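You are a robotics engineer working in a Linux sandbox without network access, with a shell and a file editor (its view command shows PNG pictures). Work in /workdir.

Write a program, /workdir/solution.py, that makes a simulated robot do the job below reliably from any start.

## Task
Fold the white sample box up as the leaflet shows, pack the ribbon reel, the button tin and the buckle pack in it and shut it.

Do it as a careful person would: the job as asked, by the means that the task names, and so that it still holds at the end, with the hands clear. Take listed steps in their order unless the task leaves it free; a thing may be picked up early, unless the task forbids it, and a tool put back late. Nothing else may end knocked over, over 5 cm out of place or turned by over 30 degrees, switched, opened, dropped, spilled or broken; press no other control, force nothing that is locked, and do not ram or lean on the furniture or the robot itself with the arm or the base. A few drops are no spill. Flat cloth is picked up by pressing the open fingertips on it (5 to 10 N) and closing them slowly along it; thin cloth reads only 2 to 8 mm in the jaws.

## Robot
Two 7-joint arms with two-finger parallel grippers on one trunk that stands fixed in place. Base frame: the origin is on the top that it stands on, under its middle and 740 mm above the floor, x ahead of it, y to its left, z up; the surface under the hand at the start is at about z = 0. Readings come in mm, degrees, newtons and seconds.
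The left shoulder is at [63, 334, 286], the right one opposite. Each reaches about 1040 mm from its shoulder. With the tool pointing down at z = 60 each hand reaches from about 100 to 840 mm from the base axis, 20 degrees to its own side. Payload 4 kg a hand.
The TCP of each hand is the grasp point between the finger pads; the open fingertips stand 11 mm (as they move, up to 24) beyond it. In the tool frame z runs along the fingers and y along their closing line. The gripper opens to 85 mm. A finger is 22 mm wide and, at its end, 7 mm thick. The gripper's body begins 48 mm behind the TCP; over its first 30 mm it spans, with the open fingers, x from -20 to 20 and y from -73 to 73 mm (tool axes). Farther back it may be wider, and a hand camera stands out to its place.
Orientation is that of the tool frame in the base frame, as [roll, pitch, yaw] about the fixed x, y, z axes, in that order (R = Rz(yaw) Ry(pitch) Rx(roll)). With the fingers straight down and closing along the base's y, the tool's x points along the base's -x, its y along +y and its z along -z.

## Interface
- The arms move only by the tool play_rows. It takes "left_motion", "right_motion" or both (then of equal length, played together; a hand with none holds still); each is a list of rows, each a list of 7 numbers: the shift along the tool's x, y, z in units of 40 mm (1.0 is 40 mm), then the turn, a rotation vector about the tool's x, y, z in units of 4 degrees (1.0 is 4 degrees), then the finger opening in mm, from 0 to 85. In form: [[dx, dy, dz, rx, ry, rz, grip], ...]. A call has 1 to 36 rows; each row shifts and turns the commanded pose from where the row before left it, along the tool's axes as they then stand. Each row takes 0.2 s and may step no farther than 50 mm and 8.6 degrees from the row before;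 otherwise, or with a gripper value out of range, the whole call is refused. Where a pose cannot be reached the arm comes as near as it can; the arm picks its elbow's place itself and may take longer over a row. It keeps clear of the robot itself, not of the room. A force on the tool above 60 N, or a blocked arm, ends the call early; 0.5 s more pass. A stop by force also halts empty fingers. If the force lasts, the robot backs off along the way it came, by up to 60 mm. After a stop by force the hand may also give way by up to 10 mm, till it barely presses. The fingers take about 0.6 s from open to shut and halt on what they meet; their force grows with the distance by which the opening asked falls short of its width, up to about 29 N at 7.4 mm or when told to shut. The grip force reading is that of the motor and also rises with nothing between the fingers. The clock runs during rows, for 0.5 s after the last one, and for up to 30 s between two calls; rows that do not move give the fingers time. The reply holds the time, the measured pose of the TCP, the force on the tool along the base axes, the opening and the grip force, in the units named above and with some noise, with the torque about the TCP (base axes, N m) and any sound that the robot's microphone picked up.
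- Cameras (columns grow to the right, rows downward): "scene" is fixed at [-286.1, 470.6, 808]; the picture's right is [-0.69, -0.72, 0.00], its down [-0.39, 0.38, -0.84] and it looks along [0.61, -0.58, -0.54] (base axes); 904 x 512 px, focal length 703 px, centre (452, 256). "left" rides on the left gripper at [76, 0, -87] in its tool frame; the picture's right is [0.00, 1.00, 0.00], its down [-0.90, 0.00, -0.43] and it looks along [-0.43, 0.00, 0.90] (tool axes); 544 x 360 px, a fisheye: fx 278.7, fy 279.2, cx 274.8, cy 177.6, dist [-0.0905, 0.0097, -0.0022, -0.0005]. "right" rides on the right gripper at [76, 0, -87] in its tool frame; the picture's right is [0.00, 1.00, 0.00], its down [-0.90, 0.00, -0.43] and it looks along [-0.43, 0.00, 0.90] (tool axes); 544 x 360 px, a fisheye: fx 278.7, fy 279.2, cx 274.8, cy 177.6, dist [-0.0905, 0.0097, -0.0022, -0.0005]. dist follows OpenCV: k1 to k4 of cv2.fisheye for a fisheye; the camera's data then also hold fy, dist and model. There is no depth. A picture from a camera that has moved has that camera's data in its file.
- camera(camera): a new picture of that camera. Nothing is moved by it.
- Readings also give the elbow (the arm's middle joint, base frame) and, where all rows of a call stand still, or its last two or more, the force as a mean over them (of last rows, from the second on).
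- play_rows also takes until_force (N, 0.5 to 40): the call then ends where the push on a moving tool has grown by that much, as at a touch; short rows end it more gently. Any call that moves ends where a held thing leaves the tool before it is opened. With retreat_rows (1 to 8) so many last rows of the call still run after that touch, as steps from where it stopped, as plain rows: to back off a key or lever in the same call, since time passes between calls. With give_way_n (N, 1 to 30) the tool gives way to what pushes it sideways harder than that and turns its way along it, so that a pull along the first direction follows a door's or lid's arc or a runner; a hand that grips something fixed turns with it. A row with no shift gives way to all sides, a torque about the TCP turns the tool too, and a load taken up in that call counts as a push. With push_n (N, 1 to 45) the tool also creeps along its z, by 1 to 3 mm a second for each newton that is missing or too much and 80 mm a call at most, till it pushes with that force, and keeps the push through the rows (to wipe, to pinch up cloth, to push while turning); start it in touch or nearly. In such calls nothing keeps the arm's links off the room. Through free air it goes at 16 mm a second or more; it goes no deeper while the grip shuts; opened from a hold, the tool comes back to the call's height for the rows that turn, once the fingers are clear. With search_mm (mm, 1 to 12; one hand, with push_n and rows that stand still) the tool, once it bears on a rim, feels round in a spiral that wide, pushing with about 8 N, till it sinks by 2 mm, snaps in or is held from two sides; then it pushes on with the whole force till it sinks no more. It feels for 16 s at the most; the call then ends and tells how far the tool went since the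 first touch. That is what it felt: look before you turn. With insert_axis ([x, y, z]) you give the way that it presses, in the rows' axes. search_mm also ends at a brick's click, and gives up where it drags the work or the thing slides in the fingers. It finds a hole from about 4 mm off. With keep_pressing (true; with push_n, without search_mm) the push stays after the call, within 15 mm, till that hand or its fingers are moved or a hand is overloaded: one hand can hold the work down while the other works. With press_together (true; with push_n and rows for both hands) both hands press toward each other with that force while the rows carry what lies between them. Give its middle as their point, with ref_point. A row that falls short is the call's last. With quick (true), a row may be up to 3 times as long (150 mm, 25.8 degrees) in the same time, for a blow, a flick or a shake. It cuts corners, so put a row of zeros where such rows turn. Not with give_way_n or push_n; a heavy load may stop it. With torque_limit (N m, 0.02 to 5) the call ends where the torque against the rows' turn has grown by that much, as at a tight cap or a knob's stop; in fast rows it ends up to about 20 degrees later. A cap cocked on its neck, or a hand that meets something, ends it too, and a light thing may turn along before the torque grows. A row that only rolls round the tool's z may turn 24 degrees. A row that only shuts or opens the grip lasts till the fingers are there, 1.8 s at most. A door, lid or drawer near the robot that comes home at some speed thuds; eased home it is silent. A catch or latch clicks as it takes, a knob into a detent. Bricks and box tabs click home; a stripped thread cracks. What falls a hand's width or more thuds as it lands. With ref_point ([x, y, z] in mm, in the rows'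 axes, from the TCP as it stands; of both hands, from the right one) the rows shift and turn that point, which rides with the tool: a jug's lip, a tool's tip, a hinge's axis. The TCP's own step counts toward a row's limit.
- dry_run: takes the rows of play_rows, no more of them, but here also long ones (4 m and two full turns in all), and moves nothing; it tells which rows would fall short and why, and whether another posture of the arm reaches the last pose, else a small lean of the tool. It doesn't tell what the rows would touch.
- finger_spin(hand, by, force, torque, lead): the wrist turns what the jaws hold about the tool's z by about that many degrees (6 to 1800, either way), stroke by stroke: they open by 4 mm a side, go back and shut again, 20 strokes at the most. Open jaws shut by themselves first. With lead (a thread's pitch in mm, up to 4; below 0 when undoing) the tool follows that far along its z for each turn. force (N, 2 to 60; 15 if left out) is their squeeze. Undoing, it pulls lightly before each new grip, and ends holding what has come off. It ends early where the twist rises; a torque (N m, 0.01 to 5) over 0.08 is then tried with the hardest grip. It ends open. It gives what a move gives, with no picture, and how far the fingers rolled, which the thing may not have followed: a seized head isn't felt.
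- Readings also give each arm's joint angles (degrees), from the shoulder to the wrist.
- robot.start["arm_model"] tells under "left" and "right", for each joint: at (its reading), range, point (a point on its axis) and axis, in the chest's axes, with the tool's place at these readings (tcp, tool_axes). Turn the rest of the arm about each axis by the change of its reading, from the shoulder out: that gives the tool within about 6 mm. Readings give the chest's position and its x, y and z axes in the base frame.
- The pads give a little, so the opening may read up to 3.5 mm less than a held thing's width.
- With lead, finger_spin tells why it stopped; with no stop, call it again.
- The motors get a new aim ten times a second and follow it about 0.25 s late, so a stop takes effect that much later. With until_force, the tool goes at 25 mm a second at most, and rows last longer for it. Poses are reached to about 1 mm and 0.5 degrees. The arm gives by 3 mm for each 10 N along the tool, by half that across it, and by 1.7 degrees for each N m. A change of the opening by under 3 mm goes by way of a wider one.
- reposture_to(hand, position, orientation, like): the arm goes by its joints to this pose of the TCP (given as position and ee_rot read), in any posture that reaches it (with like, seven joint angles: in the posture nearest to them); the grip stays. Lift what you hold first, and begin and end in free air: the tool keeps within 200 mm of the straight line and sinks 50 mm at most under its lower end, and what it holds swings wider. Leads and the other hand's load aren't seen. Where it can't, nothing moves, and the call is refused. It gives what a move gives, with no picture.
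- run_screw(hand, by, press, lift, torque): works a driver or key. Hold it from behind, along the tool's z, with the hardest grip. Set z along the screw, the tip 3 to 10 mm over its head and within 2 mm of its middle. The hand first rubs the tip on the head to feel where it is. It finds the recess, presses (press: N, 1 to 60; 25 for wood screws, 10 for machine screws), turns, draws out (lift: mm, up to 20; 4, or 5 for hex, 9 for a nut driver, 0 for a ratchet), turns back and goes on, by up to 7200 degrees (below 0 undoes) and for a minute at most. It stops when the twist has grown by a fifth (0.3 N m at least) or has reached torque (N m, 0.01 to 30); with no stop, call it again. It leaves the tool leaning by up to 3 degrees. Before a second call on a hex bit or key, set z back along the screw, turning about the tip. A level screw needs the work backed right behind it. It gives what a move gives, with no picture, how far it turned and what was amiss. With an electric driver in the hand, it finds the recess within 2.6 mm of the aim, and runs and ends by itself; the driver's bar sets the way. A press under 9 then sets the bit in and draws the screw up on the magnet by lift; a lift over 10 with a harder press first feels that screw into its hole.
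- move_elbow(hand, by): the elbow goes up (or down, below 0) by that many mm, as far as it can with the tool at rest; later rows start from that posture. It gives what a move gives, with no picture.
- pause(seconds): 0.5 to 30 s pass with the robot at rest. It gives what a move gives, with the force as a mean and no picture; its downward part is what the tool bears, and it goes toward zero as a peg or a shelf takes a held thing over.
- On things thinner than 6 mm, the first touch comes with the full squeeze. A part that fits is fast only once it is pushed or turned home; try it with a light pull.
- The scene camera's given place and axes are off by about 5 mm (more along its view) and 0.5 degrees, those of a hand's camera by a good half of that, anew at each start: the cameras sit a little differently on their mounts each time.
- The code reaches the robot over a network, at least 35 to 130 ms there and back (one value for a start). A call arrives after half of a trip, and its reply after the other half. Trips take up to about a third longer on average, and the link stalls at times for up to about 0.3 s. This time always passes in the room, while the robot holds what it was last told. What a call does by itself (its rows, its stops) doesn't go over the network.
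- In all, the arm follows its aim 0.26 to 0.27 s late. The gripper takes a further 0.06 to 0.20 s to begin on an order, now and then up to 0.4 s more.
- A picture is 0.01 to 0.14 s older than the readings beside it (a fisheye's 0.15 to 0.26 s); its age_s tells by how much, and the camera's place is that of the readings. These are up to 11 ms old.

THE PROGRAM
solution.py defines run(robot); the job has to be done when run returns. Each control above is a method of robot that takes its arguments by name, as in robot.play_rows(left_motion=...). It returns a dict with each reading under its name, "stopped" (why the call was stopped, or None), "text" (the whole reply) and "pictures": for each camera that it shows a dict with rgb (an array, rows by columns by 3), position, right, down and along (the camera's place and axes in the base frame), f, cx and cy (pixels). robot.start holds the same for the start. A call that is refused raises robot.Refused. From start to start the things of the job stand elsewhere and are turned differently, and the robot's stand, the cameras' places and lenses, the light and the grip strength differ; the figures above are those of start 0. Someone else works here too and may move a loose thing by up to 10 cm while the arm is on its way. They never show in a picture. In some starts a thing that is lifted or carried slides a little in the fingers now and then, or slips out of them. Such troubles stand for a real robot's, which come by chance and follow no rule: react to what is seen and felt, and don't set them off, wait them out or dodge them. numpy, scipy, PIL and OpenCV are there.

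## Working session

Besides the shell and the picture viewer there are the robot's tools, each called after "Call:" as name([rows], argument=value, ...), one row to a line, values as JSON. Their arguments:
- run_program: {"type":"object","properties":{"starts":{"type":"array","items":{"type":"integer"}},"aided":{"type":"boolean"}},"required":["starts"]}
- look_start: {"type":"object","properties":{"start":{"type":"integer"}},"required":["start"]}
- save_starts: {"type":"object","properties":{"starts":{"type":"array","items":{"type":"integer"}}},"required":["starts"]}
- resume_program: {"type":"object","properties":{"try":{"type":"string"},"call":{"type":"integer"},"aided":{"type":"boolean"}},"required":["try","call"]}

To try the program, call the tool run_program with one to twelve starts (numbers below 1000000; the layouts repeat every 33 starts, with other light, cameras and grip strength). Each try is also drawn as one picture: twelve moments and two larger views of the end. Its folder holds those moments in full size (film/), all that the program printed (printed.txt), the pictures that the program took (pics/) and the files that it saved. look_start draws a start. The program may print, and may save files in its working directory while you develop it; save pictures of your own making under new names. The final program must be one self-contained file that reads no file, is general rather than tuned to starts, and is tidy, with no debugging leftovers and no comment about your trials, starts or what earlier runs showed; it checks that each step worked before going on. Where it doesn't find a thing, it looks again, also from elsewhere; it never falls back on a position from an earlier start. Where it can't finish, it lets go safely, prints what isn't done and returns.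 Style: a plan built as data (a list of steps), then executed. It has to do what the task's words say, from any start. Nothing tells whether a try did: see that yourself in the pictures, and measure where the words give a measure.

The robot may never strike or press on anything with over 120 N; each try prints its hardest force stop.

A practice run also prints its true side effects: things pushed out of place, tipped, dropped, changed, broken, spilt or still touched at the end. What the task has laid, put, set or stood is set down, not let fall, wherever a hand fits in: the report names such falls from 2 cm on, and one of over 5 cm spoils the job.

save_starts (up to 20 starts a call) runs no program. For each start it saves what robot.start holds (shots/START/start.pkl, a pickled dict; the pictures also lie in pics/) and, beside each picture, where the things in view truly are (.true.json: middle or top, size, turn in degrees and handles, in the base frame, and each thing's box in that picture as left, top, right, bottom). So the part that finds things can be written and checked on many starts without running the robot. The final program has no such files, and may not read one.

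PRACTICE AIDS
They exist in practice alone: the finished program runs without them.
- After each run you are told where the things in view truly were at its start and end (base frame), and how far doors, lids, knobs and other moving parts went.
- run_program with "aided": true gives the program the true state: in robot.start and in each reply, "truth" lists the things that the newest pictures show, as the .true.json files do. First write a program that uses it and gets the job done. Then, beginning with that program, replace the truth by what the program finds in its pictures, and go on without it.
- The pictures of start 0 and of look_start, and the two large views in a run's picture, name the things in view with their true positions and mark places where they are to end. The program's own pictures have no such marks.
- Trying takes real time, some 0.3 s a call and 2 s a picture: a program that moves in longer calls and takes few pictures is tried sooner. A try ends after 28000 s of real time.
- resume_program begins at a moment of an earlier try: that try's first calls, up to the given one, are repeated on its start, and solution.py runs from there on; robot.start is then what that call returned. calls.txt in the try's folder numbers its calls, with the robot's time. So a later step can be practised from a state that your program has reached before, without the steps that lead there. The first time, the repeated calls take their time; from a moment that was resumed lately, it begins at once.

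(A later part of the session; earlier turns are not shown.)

```bash
cd /workdir; wc dev/*.py; cat dev/a_core.py
```

```text
   492   2649  20738 dev/a_core.py
   206   1577  10195 dev/b_ways.py
   141    710   6328 dev/c_job.py
   328   2200  17906 dev/d_sight.py
    26     60   1445 dev/e1.py
    26     49   1108 dev/e2.py
    29     76   1691 dev/e3.py
    12     33    544 dev/e4.py
   245   1713  12923 dev/e_plan.py
   551   2746  25333 dev/f_job.py
    38    109   2109 dev/kin.py
    11     68    603 dev/layouts.py
    40    117   2017 dev/lib0.py
    66    266   3790 dev/lib1.py
    54    175   3559 dev/off.py
    23    220   1653 dev/stages.py
    17     42    862 dev/vis.py
    81    348   3134 dev/x1.py
    13    101    778 dev/x2.py
    25    174   1441 dev/x3.py
    89    307   3212 dev/x4.py
   105    450   4091 dev/x5.py
    82    452   3625 dev/x6.py
    20    110    887 dev/x7.py
    17     89    762 dev/x8.py
     9     31    295 dev/y1.py
   137    802   7583 dev/z_dev.py
  2883  15674 138612 total
"""Folds the white sample box, packs the three trimmings in it and shuts it.

Lengths are in mm, angles in degrees, forces in N.  The box frame has its origin on the table
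under the middle of the box's floor, y toward the lid and z up.
"""
import re
import time
from itertools import product

import cv2
import numpy as np
from scipy import ndimage, sparse
from scipy.sparse.csgraph import dijkstra
from scipy.spatial import cKDTree
from scipy.spatial.distance import cdist
from scipy.spatial.transform import Rotation

X, Y, Z = np.eye(3)
HANDS = ("left", "right")


class Trouble(Exception):
    """A step did not come out as it should."""


# ---------------------------------------------------------------- geometry

def vec(*values):
    return np.array(values, float)


def unit(v):
    return v / np.linalg.norm(v, axis=-1, keepdims=True)


def sin(a):
    return np.sin(np.radians(a))


def cos(a):
    return np.cos(np.radians(a))


def bearing(v):
    return np.degrees(np.arctan2(v[..., 1], v[..., 0]))


def heading(a):
    return np.stack([cos(a), sin(a), np.zeros_like(a, dtype=float)], -1)


def wrap(a):
    return (a + 180) % 360 - 180


def turn(rotvec):
    return Rotation.from_rotvec(rotvec, degrees=True).as_matrix()


def spin(a):
    return turn(np.multiply.outer(a, Z))


def angle_between(R0, R1):
    return np.degrees(Rotation.from_matrix(R0.T @ R1).magnitude())


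def downward(yaw, lean=np.zeros(3)):
    """A tool that points down with its x toward yaw; the wrist then leans by the level vector lean."""
    return turn(np.cross(Z, lean)) @ spin(yaw) @ np.diag([1.0, -1.0, -1.0])


def place(pose, points):
    """Points of a frame that lies on the table at pose = (x, y, yaw), in the base frame."""
    return points @ spin(pose[2]).T + vec(pose[0], pose[1], 0)


def place_each(poses, points):
    return points @ spin(poses[:, 2]).transpose(0, 2, 1) + poses[:, None] * vec(1, 1, 0)


def unplace(pose, points):
    return (points - vec(pose[0], pose[1], 0)) @ spin(pose[2])


def segment_distance(points, a, b):
    d = points - a
    t = np.clip(d @ (b - a) / ((b - a) @ (b - a)), 0, 1)
    return np.linalg.norm(d - t[..., None] * (b - a), axis=-1)


def along(a, b, step):
    return np.linspace(a, b, max(2, int(np.ceil(np.linalg.norm(np.subtract(b, a)) / step)) + 1))


def inside(polygon, points):
    """Whether the points lie in a convex polygon."""
    edges = np.roll(polygon, -1, 0) - polygon
    d = points[..., None, :2] - polygon
    side = edges[:, 0] * d[..., 1] - edges[:, 1] * d[..., 0]
    return (side >= 0).all(-1) | (side <= 0).all(-1)


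def both_sides(*right_half):
    return [*right_half, *[(-x, y) for x, y in right_half[::-1]]]


def oblong(width, length):
    return np.array(both_sides((width / 2, -length / 2), (width / 2, length / 2)))


def oblong_distance(outline, points):
    beyond = abs(points[..., :2]) - outline.max(0)
    return np.linalg.norm(np.maximum(beyond, 0), axis=-1) + np.minimum(beyond.max(-1), 0)


def disc(width):
    return width / 2 * heading(np.arange(0, 360, 15))[:, :2]


# ---------------------------------------------------------------- the box

CARD = 3.0
HALF_W, HALF_D, WALL = 96.5, 86.6, 51.0
EAR_Y, LID_HALF_W, LID_Y, FLAP_Y = 83.2, 92.1, 137.6, 300.5
TOP_Y, INNER_Y, INNER_END = -137.6, -144.4, -192.3


def blank_panels():
    """name: (parent, point of the crease, direction from the crease into the panel, outline), as cut."""
    panels = {
        "floor": (None, None, None, both_sides((HALF_W, -HALF_D), (HALF_W, HALF_D))),
        "front": ("floor", -HALF_D * Y, -Y, both_sides((HALF_W, TOP_Y), (HALF_W, -HALF_D))),
        "top": ("front", TOP_Y * Y, -Y, both_sides((92.5, INNER_Y), (92.5, TOP_Y))),
        "inner": ("top", INNER_Y * Y, -Y, both_sides((90, INNER_END), (93.8, INNER_Y))),
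        "back": ("floor", HALF_D * Y, Y, both_sides((95, HALF_D), (95, LID_Y))),
        "lid": ("back", LID_Y * Y, Y, both_sides((LID_HALF_W, LID_Y), (LID_HALF_W, FLAP_Y))),
        "flap": ("lid", FLAP_Y * Y, Y, both_sides((88, FLAP_Y), (75.5, 343.3))),
    }
    for s, hand in ((-1, "left"), (1, "right")):
        def mirrored(*points, ys=1):
            return [(s * x, ys * y) for x, y in points]
        panels[hand + " side"] = ("floor", s * HALF_W * X, s * X,
                                  mirrored((HALF_W, -EAR_Y), (147.3, -EAR_Y), (147.3, EAR_Y), (HALF_W, EAR_Y)))
        panels[hand + " wing"] = ("lid", s * LID_HALF_W * X + 231 * Y, s * X,
                                  mirrored((LID_HALF_W, 142), (103, 147), (118, 163), (128, 180), (134.7, 193),
                                           (134.7, 277.5), (LID_HALF_W, 295)))
        for ys, end in ((-1, "front"), (1, "back")):
            panels[f"{hand} {end} ear"] = (hand + " side", ys * EAR_Y * Y, ys * Y,
                                           mirrored((98.5, EAR_Y), (145.4, EAR_Y), (145.4, 123), (135.7, 141.3),
                                                    (98.5, 141.3), ys=ys))
    return {name: (*p[:3], np.array(p[3], float)) for name, p in panels.items()}


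PANELS = blank_panels()


def panel_frames(angles):
    """For each panel, (R, t) that takes its flat points to the box frame with the creases at these angles."""
    frames = {"floor": (np.eye(3), np.zeros(3))}
    for name, (parent, point, outward, _) in PANELS.items():
        if parent:
            R0, t0 = frames[parent]
            R = turn(np.cross(outward, Z) * angles.get(name, 0))
            pivot = point + CARD / 2 * Z
            frames[name] = (R0 @ R, R0 @ (pivot - R @ pivot) + t0)
    return frames


def panel_samples(outline, step=12):
    rim = np.vstack([along(a, b, step) for a, b in zip(outline, np.roll(outline, -1, 0))])
    lo, hi = outline.min(0), outline.max(0)
    grid = np.mgrid[lo[0]:hi[0]:step, lo[1]:hi[1]:step].reshape(2, -1).T
    flat = np.vstack([rim, grid[inside(outline, grid)]])
    return np.c_[flat, np.full(len(flat), CARD / 2)]


SAMPLES = {name: panel_samples(panel[3]) for name, panel in PANELS.items()}
BORDERS = {name: np.vstack([along([*a, CARD / 2], [*b, CARD / 2], 25)[1:] for a, b in zip(outline, np.roll(outline, -1, 0))])
           for name, (*_, outline) in PANELS.items()}


def card_points(angles, samples=SAMPLES):
    """Points all over the card, or along the panels' borders, in the box frame."""
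    return np.vstack([samples[name] @ R.T + t for name, (R, t) in panel_frames(angles).items()])


# ---------------------------------------------------------------- the robot's shape and reach

UPPER_ARM, FOREARM, WRIST_TO_TCP = 420.8, 314.3, 309.5
SHOULDER = {"left": vec(60, 330, 285.7), "right": vec(60, -330, 285.7)}
POLE = [(vec(0, 0, 0), vec(0, 0, 40), 52), (vec(-80, 0, 105), vec(52, 0, 105), 34),
        (vec(0, 0, 110), vec(-250, 0, 1060), 22)]
FEET = [(s * vec(1, 1, 0), s + 10 * Z, 50) for s in SHOULDER.values()]
FIXED_BALLS = np.array([(*p, r) for a, b, r in POLE + FEET for p in along(a, b, r)])
FINGER_BALLS = 4


def other(hand):
    return HANDS[1 - HANDS.index(hand)]


def tip_length(gap):
    """How far the fingertips stand beyond the TCP."""
    return np.interp(gap, (0, 20, 40, 60, 85), (24, 24.2, 22.8, 18.8, 11.2))


def hand_balls(gap):
    """Balls (x, y, z, radius) that cover a hand, in the tool frame; the fingers' come first."""
    tip, y = tip_length(gap), gap / 2
    pairs = [(0, y + 3, tip - 10, 11), (0, y + 5, tip - 28, 12), (0, y + 12, tip - 48, 17),
             (0, 28 + 0.7 * y, tip - 68, 19), (0, 44 + 0.25 * y, -64 - 0.25 * y, 20), (0, 18, -74, 26),
             (56, 28, -152, 25)]
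    singles = [(0, 0, -112, 41), (-42, 0, -102, 22), (80, 0, -100, 23), (52, 0, -112, 14),
               (0, 0, -150, 39), (0, 0, -190, 39), (0, 0, -230, 39), (0, 0, -268, 42), (0, 0, -WRIST_TO_TCP, 50)]
    return np.array([(x, s * y, z, r) for x, y, z, r in pairs for s in (1, -1)] + singles)


def hand_centres(P, R, gap):
    """Centres (n, balls, 3) of a hand's balls at n poses."""
    gaps = np.broadcast_to(gap, len(P))
    kinds, index = np.unique(gaps, return_inverse=True)
    local = np.array([hand_balls(g)[:, :3] for g in kinds])[index]
    return P[:, None] + local @ R.transpose(0, 2, 1)


HAND_RADII = hand_balls(0)[:, 3]
FOREARM_AT, UPPER_AT = vec(0.17, 0.34, 0.5, 0.67, 0.84, 1.0), vec(0.15, 0.3, 0.45, 0.6, 0.75, 0.88)
ARM_RADII = np.r_[HAND_RADII, 44, 44, 46, 48, 50, 58, np.full(6, 52)]


def arm_centres(hand, centres, elbow):
    """Adds the balls of the forearm and the upper arm to those of a hand."""
    wrist, shoulder = centres[:, -1], SHOULDER[hand]
    return np.concatenate([centres, wrist[:, None] + FOREARM_AT[:, None] * (elbow - wrist)[:, None],
                           shoulder + UPPER_AT[:, None] * (elbow - shoulder)[:, None]], 1)


def posture(hand, P, R):
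    """The elbow-up posture at n poses: the room left to the joints' ends (as mm), the elbow, the last joint."""
    axis = R[:, :, 2]
    reach = P - WRIST_TO_TCP * axis - SHOULDER[hand]
    d = np.linalg.norm(reach, axis=1)
    toward = reach / d[:, None]
    hinge = unit(np.cross(Z, toward))
    first = np.clip((UPPER_ARM ** 2 - FOREARM ** 2 + d ** 2) / (2 * d), 0, UPPER_ARM)
    upper = first[:, None] * toward + np.sqrt(UPPER_ARM ** 2 - first ** 2)[:, None] * np.cross(toward, hinge)
    forearm = unit(reach - upper)
    bend = np.degrees(np.arccos(np.clip((forearm * axis).sum(1), -1, 1)))
    wrist_hinge = np.cross(forearm, axis)
    wrist_hinge = unit(wrist_hinge * np.sign((wrist_hinge * hinge).sum(1))[:, None] + 0.1 * hinge)
    roll = np.degrees(np.arctan2((wrist_hinge * R[:, :, 0]).sum(1), -(wrist_hinge * R[:, :, 1]).sum(1)))
    room = np.min([722 - d, d - 246, 3 * (115 - bend), 1.5 * (170 - abs(roll)), 2 * (170 - abs(bearing(reach))),
                   np.hypot(reach[:, 0], reach[:, 1]) - 120], 0)
    return room, SHOULDER[hand] + upper, roll


def arm_balls(hand, poses):
    """Centres of the whole arm's balls at poses (p, R, gap)."""
    P, R, gaps = (np.array(column) for column in zip(*poses))
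    return arm_centres(hand, hand_centres(P, R, gaps), posture(hand, P, R)[1])


def to_chart(hand, P, R):
    """Poses as (bearing, radius and height of the wrist, lean out and across, roll): straight lines
    in these terms keep the tool pointing down and never wind the wrist past its end."""
    wrist = P - WRIST_TO_TCP * R[:, :, 2] - SHOULDER[hand] * vec(1, 1, 0)
    azimuth = bearing(wrist)
    local = spin(-azimuth) @ R
    up = -local[:, :, 2]
    lean = np.degrees(np.arccos(np.clip(up[:, 2], -1, 1)))[:, None] * heading(bearing(up))
    roll = bearing((turn(-np.cross(Z, lean)) @ local)[:, :, 0])
    return np.c_[azimuth, np.hypot(wrist[:, 0], wrist[:, 1]), wrist[:, 2], lean[:, :2], roll]


def from_chart(hand, C):
    R = spin(C[:, 0]) @ downward(C[:, 5], np.c_[C[:, 3:5], np.zeros(len(C))])
    wrist = SHOULDER[hand] * vec(1, 1, 0) + C[:, 1:2] * heading(C[:, 0]) + C[:, 2:3] * Z
    return wrist + WRIST_TO_TCP * R[:, :, 2], R


CHART_SCALE = vec(8, 1, 1, 5.5, 5.5, 3)


TABLE, BOARD, BOARD_HEIGHT = oblong(1500, 800), oblong(100, 280), 9.0
LEAFLET_W, LEAFLET_TOP, LEAFLET_HEEL = 420, vec(0, 135, 265), vec(0, 193, 0)
THING_HEIGHT, CLUTTER_HEIGHT = 18.5, 110.0


class Room:
    """Distances to what the arms and the box must keep clear of.  The wall is behind the table's +y edge."""

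    STEP, CORNER, CELLS = 12.0, vec(-840, -1200, 0), (166, 201, 76)

    def __init__(self, table, leaflet, board, clutter):
        self.table, self.board = table, board
        grid = np.moveaxis(np.indices(self.CELLS), 0, -1) * self.STEP + self.CORNER
        ground, z = grid[:, :, :1], grid[:1, :1, :, 2]
        wall = TABLE[:, 1].max() + 5 - unplace(table, ground)[..., 1]
        low = [(oblong_distance(BOARD, unplace(board, ground)), BOARD_HEIGHT + THING_HEIGHT),
               (cKDTree(clutter).query(ground)[0] - 10, CLUTTER_HEIGHT)]
        q = unplace(leaflet, grid)
        aside = np.maximum(abs(q[..., 0]) - LEAFLET_W / 2, 0)
        q[..., 0] = 0
        tent = np.hypot(aside, np.min([segment_distance(q, np.zeros(3), end) for end in (LEAFLET_TOP, LEAFLET_HEEL)], 0)) - 5
        self.plan = np.min([wall, tent[:, :, :1], *(d for d, _ in low)], 0)[..., 0]
        self.space = np.minimum(tent, wall)
        for d, height in low:
            self.space = np.minimum(self.space, np.hypot(np.maximum(d, 0), np.maximum(z - height, 0)))
        for a, b, r in POLE + FEET:
            self.space = np.minimum(self.space, segment_distance(grid, a, b) - r)

    def look_up(self, field, points):
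        cells = np.moveaxis((points - self.CORNER) / self.STEP, -1, 0)[:field.ndim]
        return ndimage.map_coordinates(field, cells, order=1, mode="nearest")

    def clearance(self, centres, skip=0):
        """Of whole arms (n, balls, 3), but for their first balls and the root of the upper arm."""
        keep = np.r_[skip:len(ARM_RADII) - len(UPPER_AT), -3, -2, -1]
        return (self.look_up(self.space, centres[:, keep]) - ARM_RADII[keep]).min(1)

    def card_clearance(self, poses, card):
        """Of points of the box at many poses.  Flat card passes under the robot's feet."""
        flat = card[:, 2] < CARD + 2
        return np.hstack([self.look_up(self.plan, place_each(poses, card[flat])),
                          self.look_up(self.space, place_each(poses, card[~flat]))]).min(1)

    def on_table(self, points):
        """How far the points lie within the table's edges."""
        return -oblong_distance(TABLE, unplace(self.table, points))


def ball_gap(a, radii_a, b, radii_b):
    """Least gap of each of n sets of balls a (n, k, 3) to all the balls b (..., m, 3)."""
    b = b.reshape(-1, 3)
    d = cdist(a.reshape(-1, 3), b) - np.resize(radii_b, len(b))
    return (d.min(1).reshape(a.shape[:2]) - radii_a).min(1)


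# ---------------------------------------------------------------- moving the arms

class Arms:
    """The robot's controls, in terms of poses in the base frame."""

    def __init__(self, robot):
        self.robot = robot
        self.reply = robot.start
        self.gap = {hand: 85.0 for hand in HANDS}
        self.carried = None
        self.random = np.random.default_rng(0)

    def pose(self, hand):
        return (vec(*self.reply[hand + "_position"]),
                Rotation.from_euler("xyz", self.reply[hand + "_ee_rot"], degrees=True).as_matrix())

    def force(self, hand):
        return vec(*self.reply[hand + "_contact_force"])

    def chart(self, hand):
        return to_chart(hand, *(part[None] for part in self.pose(hand)))[0]

    def centres(self, hand):
        p, R = self.pose(hand)
        return arm_centres(hand, hand_centres(p[None], R[None], self.gap[hand]), vec(*self.reply[hand + "_elbow"])[None])

    def rows(self, hand, poses, step, twist):
        """The rows that lead through the poses, each with the pose that it ends at."""
        p, R = self.pose(hand)
        rows = []
        for p1, R1, *gap in poses:
            self.gap[hand] = float(gap[0]) if gap else self.gap[hand]
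            rotvec = Rotation.from_matrix(R.T @ R1).as_rotvec(degrees=True)
            n = int(np.ceil(max(np.linalg.norm(p1 - p) / step, np.linalg.norm(rotvec) / twist, 1)))
            shift = (p1 - p) / n
            for _ in range(n):
                row = [*(R.T @ shift / 40).tolist(), *(rotvec / n / 4).tolist(), self.gap[hand]]
                p, R = p + shift, R @ turn(rotvec / n)
                rows.append((row, (p, R, self.gap[hand])))
        return rows

    def play(self, hand, poses, step=48, twist=8.4, push=None, **options):
        """Moves through poses (p, R) or (p, R, gap); push is a force (base frame) to keep up meanwhile.
        Returns whether a stop ended the move.  Card that slides off an empty hand doesn't stop it."""
        while poses:
            if push is not None:
                options.update(push_n=float(np.linalg.norm(push)), insert_axis=unit(push @ self.pose(hand)[1]).tolist())
            rows, ends = zip(*self.rows(hand, poses, step, twist))
            self.reply = self.robot.play_rows(**{hand + "_motion": list(rows[:36])}, **options)
            stop, done = self.reply["stopped"], 36
            if stop:
                if "left the tool" not in stop or self.carried:
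                    return True
                done = max(1, int(re.search(r"row (\d+)", stop)[1]) - 1)
            poses = ends[done:]
        return False

    def reach(self, hand, p, R, within=0.8):
        """Goes straight to a pose and takes out the error that a long move leaves."""
        for _ in range(3):
            if np.linalg.norm(self.pose(hand)[0] - p) < within and angle_between(self.pose(hand)[1], R) < 1:
                return
            self.play(hand, [(p, R)])
        if np.linalg.norm(self.pose(hand)[0] - p) > within + 3:
            raise Trouble(f"the {hand} hand does not reach its pose")

    def shift(self, hand, by, **options):
        p, R = self.pose(hand)
        return self.play(hand, [(p + by, R)], **options)

    def touch(self, hand, by, force=2.5):
        return self.shift(hand, by, step=5, until_force=force)

    def stay(self, hand, rows, **options):
        return self.play(hand, [self.pose(hand)] * rows, **options)

    def set_gap(self, hand, gap):
        if gap != self.gap[hand]:
            self.gap[hand] = float(gap)
            self.reply = self.robot.play_rows(**{hand + "_motion": [[0, 0, 0, 0, 0, 0, float(gap)]]})

    def close(self, hand):
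        """Shuts the fingers and gives the width of what is between them."""
        self.gap[hand] = 0.0
        self.reply = self.robot.play_rows(**{hand + "_motion": [[0, 0, 0, 0, 0, 0, 0]]})
        return self.reply[hand + "_finger_gap"]

    def pause(self, seconds):
        self.reply = self.robot.pause(seconds=seconds)

    def picture(self, camera):
        return self.robot.camera(camera=camera)["pictures"][camera]

    def balls(self):
        """Balls (x, y, z, radius) that cover the whole robot."""
        return np.vstack([FIXED_BALLS, *(np.c_[self.centres(hand)[0], ARM_RADII] for hand in HANDS)])

    def route(self, hand, p, R, gap, room, card, margin=22):
        """Poses that lead the hand to (p, R), clear of the room, the card and the other arm; or None."""
        others, tree = self.centres(other(hand)), cKDTree(card)
        widest = max(gap, self.gap[hand])

        def clearance(C):
            P, Rs = from_chart(hand, C)
            joints, elbow, _ = posture(hand, P, Rs)
            hands = [hand_centres(P, Rs, g) for g in {gap, widest}]
            arm = arm_centres(hand, hands[0], elbow)
            return np.min([joints + margin, room.clearance(arm), ball_gap(arm, ARM_RADII, others, ARM_RADII) - 5]
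                          + [(np.minimum(tree.query(h)[0], h[..., 2]) - HAND_RADII).min(1) for h in hands], 0)

        here = self.pose(hand)
        ends = to_chart(hand, np.array([here[0], p]), np.array([here[1], R]))
        at_ends = np.minimum(clearance(ends), margin) - 3

        def free(a, b):
            C = along(a * CHART_SCALE, b * CHART_SCALE, 16)
            need = (at_ends + 0.15 * cdist(C, ends * CHART_SCALE)).min(1)
            return (clearance(C / CHART_SCALE) >= np.minimum(need, margin)).all()

        def length(path):
            return np.linalg.norm(np.diff(path, axis=0) * CHART_SCALE, axis=1).sum()

        def candidates():
            yield ends
            for rise in (40, 90, 160, 250, 330):
                raised = ends.copy()
                raised[:, 2] = np.maximum(ends[:, 2], ends[:, 2].min() + rise)
                yield np.array([ends[0], *raised, ends[1]])
            paths = []
            for _ in range(600):
                raised = ends + self.random.normal(size=(2, 6)) * vec(4, 30, 0, 4, 4, 0)
                raised[:, 2] += self.random.uniform(0, 300, 2)
                via = raised.mean(0) + self.random.normal(size=6) * vec(20, 130, 60, 8, 8, 30)
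                paths.append(np.array([ends[0], raised[0], via, raised[1], ends[1]]))
            yield from sorted(paths, key=length)

        for path in candidates():
            if all(free(a, b) for a, b in zip(path, path[1:])):
                return self.thin_out(hand, path)
        return None

    @staticmethod
    def thin_out(hand, path):
        """Poses along a path of the chart, each as far from the last as one row goes."""
        poses = []
        for a, b in zip(path, path[1:]):
            P, R = from_chart(hand, along(a * CHART_SCALE, b * CHART_SCALE, 4) / CHART_SCALE)
            last = 0
            for i in range(1, len(P)):
                if i == len(P) - 1 or np.linalg.norm(P[i + 1] - P[last]) > 47 or angle_between(R[last], R[i + 1]) > 8.2:
                    poses.append((P[i], R[i]))
                    last = i
        return poses
```

```bash
cd /workdir; cat dev/b_ways.py
```

```text
# ---------------------------------------------------------------- ways to do a stroke

class Way:
    """One way to do a stroke: named runs of poses (p, R, gap) in the box frame, and what speaks against it."""

    def __init__(self, cost, hands=HANDS, pick=None, **runs):
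        self.cost, self.hands, self.pick, self.runs = cost, hands, pick, runs
        poses = [pose for run in runs.values() for pose in run[:-1:3] + run[-1:]]
        self.start = poses[0]
        self.P, self.R, gaps = (np.array(column) for column in zip(*poses))
        self.centres = hand_centres(self.P, self.R, gaps)


class Finger:
    """The part of a hand that pushes toward a side: the pad of one finger, or the narrow side of the shut fingers."""

    def __init__(self, toward, roll, back=0, gap=0, side=0, foremost=False):
        self.gap = float(gap)
        self.R = turn(toward * side) @ turn(np.cross(toward, Z) * back) @ downward(bearing(toward) + roll)
        ahead = toward @ self.R
        if roll % 180:
            edge = [(x, (1 if foremost else -1) * np.sign(ahead[1]) * gap / 2, tip_length(gap)) for x in (-11, 11)]
        else:
            edge = [(11 * np.sign(ahead[0]), y, tip_length(gap)) for y in (-7, 7)]
        edge = np.array(edge) @ self.R.T
        self.reach = edge.mean(0)
        self.reach[2] = edge[:, 2].min()

    def at(self, point):
        return point - self.reach, self.R, self.gap


def lowest_tip(R, gap):
    """How far the fingertips reach below the TCP."""
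    return -min((R @ vec(x, y, tip_length(gap)))[2] for x in (-11, 11) for y in (-gap / 2 - 7, gap / 2 + 7))


def clear_of(ways, card, margin=4, skip=0):
    """The ways whose hand, but for its first balls, keeps off these points."""
    tree = cKDTree(card)
    return [w for w in ways if (tree.query(w.centres[:, skip:])[0] - HAND_RADII[skip:]).min() > margin]


def swung(outward, angle):
    return cos(angle) * outward + sin(angle) * Z


def on_panel(crease, outward, angle, radius):
    """A point on the back of a panel that is bent up by angle."""
    return crease + radius * swung(outward, angle) + CARD / 2 * swung(outward, angle - 90)


def hold_ways(points, leans=(0, 12, 24, 36)):
    """Ways to press on the card with the shut fingers."""
    ways = []
    for lean in leans:
        for toward in np.arange(0, 360, 30) if lean else [0]:
            for roll in np.arange(0, 360, 45):
                R = downward(toward + roll, lean * heading(toward))
                back = lowest_tip(R, 0) * Z - R[:, 2] * vec(24, 24, 0)
                ways += [Way(lean / 20, down=[(p + back - h * R[:, 2], R, 0.0) for h in (40, 0)]) for p in points]
    return ways


def lift_runs(finger, crease, outward, width, up_to):
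    """Down beside a flat panel's edge, against it, and up with it."""
    foot = crease * vec(1, 1, 0) + width * outward
    angles = np.linspace(0, up_to, int(up_to / 14) + 1)
    radii = width - np.interp(angles, (0, 42), (0, 2))
    return dict(near=[finger.at(foot + 12 * outward + 25 * Z), finger.at(foot + 7 * outward + 4 * Z)],
                lift=[finger.at(crease + r * swung(outward, a) - CARD / 2 * Z) for a, r in zip(angles, radii)])


def fold_ways(name, places, up_to):
    """Ways to lift a flat panel by its edge and to bend it over."""
    _, middle, outward, outline = PANELS[name]
    width = ((outline - middle[:2]) @ outward[:2]).max()
    ways = []
    for shift, roll in product(places, (90, -90)):
        crease = middle + CARD / 2 * Z + shift * np.cross(Z, outward)
        wide, narrow = Finger(-outward, roll, 4.5, 60), Finger(-outward, roll, 10, 36)
        over = [wide.at(crease + (width - 2) * cos(42) * part * outward + (width - 14) * Z) for part in (0.65, 0.25)]
        over += [narrow.at(on_panel(crease, outward, a, width - 11)) for a in np.r_[95:up_to - 4:10, up_to]]
        away = over[-2:1:-2] + [(over[2][0] + 30 * Z + 10 * outward, *over[2][1:])]
        ways.append(Way(0, **lift_runs(wide, crease, outward, width, 42), over=over, away=away))
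    return ways


def ear_ways(name):
    """Ways to sweep an ear of a standing side round to the inside."""
    side, _, end, _ = PANELS[name]
    outward = PANELS[side][2]
    hinge = (HALF_W - 0.7) * outward + EAR_Y * end
    angles = np.r_[-60:148:15, 148, 123, 98, 80, 65]
    heights = np.r_[np.interp(angles[:-4], (0, 60, 110, 148), (12, 14, 28, 17)), 12, 10, 8, 7]
    ways = []
    for yaw in np.arange(0, 360, 45):
        R = downward(yaw)
        corners = np.array([(x, y, 0) for x in (-11, 11) for y in (-9, 9)]) @ R.T
        sweep = []
        for a, height, radius in zip(angles, heights, np.interp(angles, (60, 105), (45, 38))):
            lengthwise, ahead = cos(a) * end - sin(a) * outward, -cos(a) * outward - sin(a) * end
            point = hinge + radius * lengthwise - (CARD / 2 + (corners @ ahead).max()) * ahead
            sweep.append((point + (height + 24) * Z, R, 0.0))
        near = [(sweep[0][0] + 8 * outward - 10 * end + h * Z, R, 0.0) for h in (50, 0)]
        ways.append(Way(0, near=near, sweep=sweep[:-4], away=sweep[-4:] + [(sweep[-1][0] + 60 * Z, R, 0.0)]))
    return ways


def roll_ways():
    """Ways to lift the front wall, to roll its inner wall over the ears and to pinch it home."""
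    ways = []
    for x, roll in product((0, -20, 20), (90, -90)):
        def run(*points):
            return [Finger(Y, roll, back, gap, foremost=True).at(vec(x, y, z)) for y, z, back, gap in points]
        crease = vec(x, (TOP_Y + INNER_Y) / 2, CARD / 2)
        ways.append(Way(
            abs(x) / 20, **lift_runs(Finger(Y, roll, 4.5, 60), crease, -Y, crease[1] - INNER_END, 57),
            under=run((-212, 45, 10, 0), (-208, 3, 10, 0)),
            up=run((-197, 4, 10, 0), (-194, 20, 10, 0), (-188, 36, 10, 0), (-178, 50, 10, 0), (-165, 62, 10, 0),
                   (-149, 73, 10, 0), (-131, 81, 10, 0), (-112, 86, 10, 0), (-94, 88, 15, 50)),
            over=run((-72, 86, 20, 50), (-58, 78, 20, 50), (-49, 68, 20, 50), (-45, 56, 20, 50), (-46, 46, 18, 46),
                     (-50, 36, 14, 41), (-56, 26, 8, 34), (-59, 17, 3, 31), (-59, 6, 0, 31)),
            pinch=run((-70, 6, 0, 19), (-78, 6, 0, 10), (-83.2, 6, 0, 0)),
            top=run((-79, 64, 0, 0))))
    return ways


BACK_CREASE, LID_HINGE = vec(0, HALF_D, CARD / 2), vec(0, HALF_D, CARD / 2 + WALL)
LID_LENGTH = FLAP_Y - LID_Y


def swing_ways():
    """Ways to take the lid by its flap and to swing it off the table."""
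    ways = []
    for x, yaw, side in product((0, -40, 40), (0, 180), (0, -20, 20)):
        R = downward(yaw, side * X)

        def at(angle, gap, by=np.zeros(3)):
            crease = BACK_CREASE + x * X + (WALL + LID_LENGTH + 1) * swung(Y, angle)
            return crease + by + 16 * Z - 24 * R[:, 2], R, float(gap)
        ways.append(Way(abs(side) / 20, near=[at(0, 56, vec(0, 8, 50)), at(0, 56, 8 * Y)], grip=[at(0, 0)],
                        swing=[at(a, 0) for a in np.linspace(7.5, 60, 8)], away=[at(60, 60), at(60, 60, 50 * Z)]))
    return ways


def push_ways(first, last):
    """Ways to get behind the lid, which is turned by a little over first, and to push it on as far as last."""
    ways = []
    for x, roll, side in product((0, -45, 45), (0, 180), (0, -20, 20)):
        finger = Finger(-Y, roll, 10, side=side)

        def behind(angle, by=-3 * Y):
            depth = 30 + max(0, angle - 50) / 2
            end = BACK_CREASE + x * X + (WALL + LID_LENGTH + CARD / 2) * swung(Y, angle)
            return finger.at(end - depth * swung(Y, 80) + by)

        def on_lid(*points):
            return [finger.at(on_panel(LID_HINGE + x * X, Y, a, radius)) for a, radius in points]
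        runs = dict(near=[behind(first, vec(0, 65, 110)), behind(first, vec(0, 65, 0))],
                    up=[behind(a) for a in np.r_[first + 5:81:9]] + on_lid((90, 114), (100, 109), (110, 90), (116, 65), (122, 45)))
        if last > 122:
            runs.update(over=on_lid((130, 42), (140, 42)), lower=on_lid((150, 44), (156, 45), (161, 46)),
                        tuck=on_lid((165, 46), (169, 46), (172, 46)), home=on_lid((176, 46), (181, 46)),
                        front=on_lid((180, 130)))
        else:
            runs.update(away=runs["up"][-2:2:-1] + [behind(50, vec(0, 20, 0)), behind(50, vec(0, 35, 100))])
        ways.append(Way(abs(side) / 20, **runs))
    return ways


def guide_ways():
    """Ways to hold the box by the top of its front wall and then to bend the lid's flap in over that wall."""
    crease = LID_HINGE + LID_LENGTH * swung(Y, 162)
    ways = []
    for x, roll, back, side in product((0, -35, 35), (0, 180, 90, -90), (25, 35), (0, -20, 20)):
        finger = Finger(Y, roll, back, side=side)
        R, thick = finger.R, 7 * Y * (roll % 180 > 0)
        hold = vec(x, -83, WALL + CARD + lowest_tip(R, 0)) - R[:, 2] * vec(24, 24, 0)
        sweep = [finger.at(on_panel(crease + x * X, Y, a, 30) - thick) for a in np.arange(190, 268, 11)]
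        ways.append(Way((back - 25 + abs(side) + roll % 180 / 4) / 20, down=[(hold - h * R[:, 2], R, 0.0) for h in (40, 0)],
                        ready=[(sweep[0][0] - 50 * Y, R, 0.0)], guide=sweep))
    return ways


def grip_way(middle, yaw, lean, gap, cost=0.0, **options):
    """Down round a low thing whose underside is at middle; the tool leans about its closing line."""
    R = downward(yaw, lean * heading(yaw))
    p = middle + 16 * Z
    p = p + R[:, 2] * (middle[2] + 3 + lowest_tip(R, gap - 16) - p[2]) / R[2, 2]
    return Way(cost, down=[(p + 70 * Z, R, float(gap)), (p, R, float(gap))], **options)


def wall_ways(angles):
    """Ways to take the box by a standing wall."""
    ways = []
    for name in ("left side", "right side", "front"):
        _, middle, outward, _ = PANELS[name]
        lengthwise = np.cross(Z, outward)
        for shift, roll, lean in product((0, -45, 45), (0, 180), (0, -25, 25)) if angles.get(name, 0) > 70 else ():
            R = downward(bearing(lengthwise) + roll, lean * lengthwise)
            p = middle - 3.4 * outward * (name == "front") + shift * lengthwise + 28 * Z - 24 * R[:, 2]
            ways.append(Way(abs(lean) / 25 + abs(shift) / 90, down=[(p + 55 * Z, R, 30.0), (p, R, 30.0)]))
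    return ways
```

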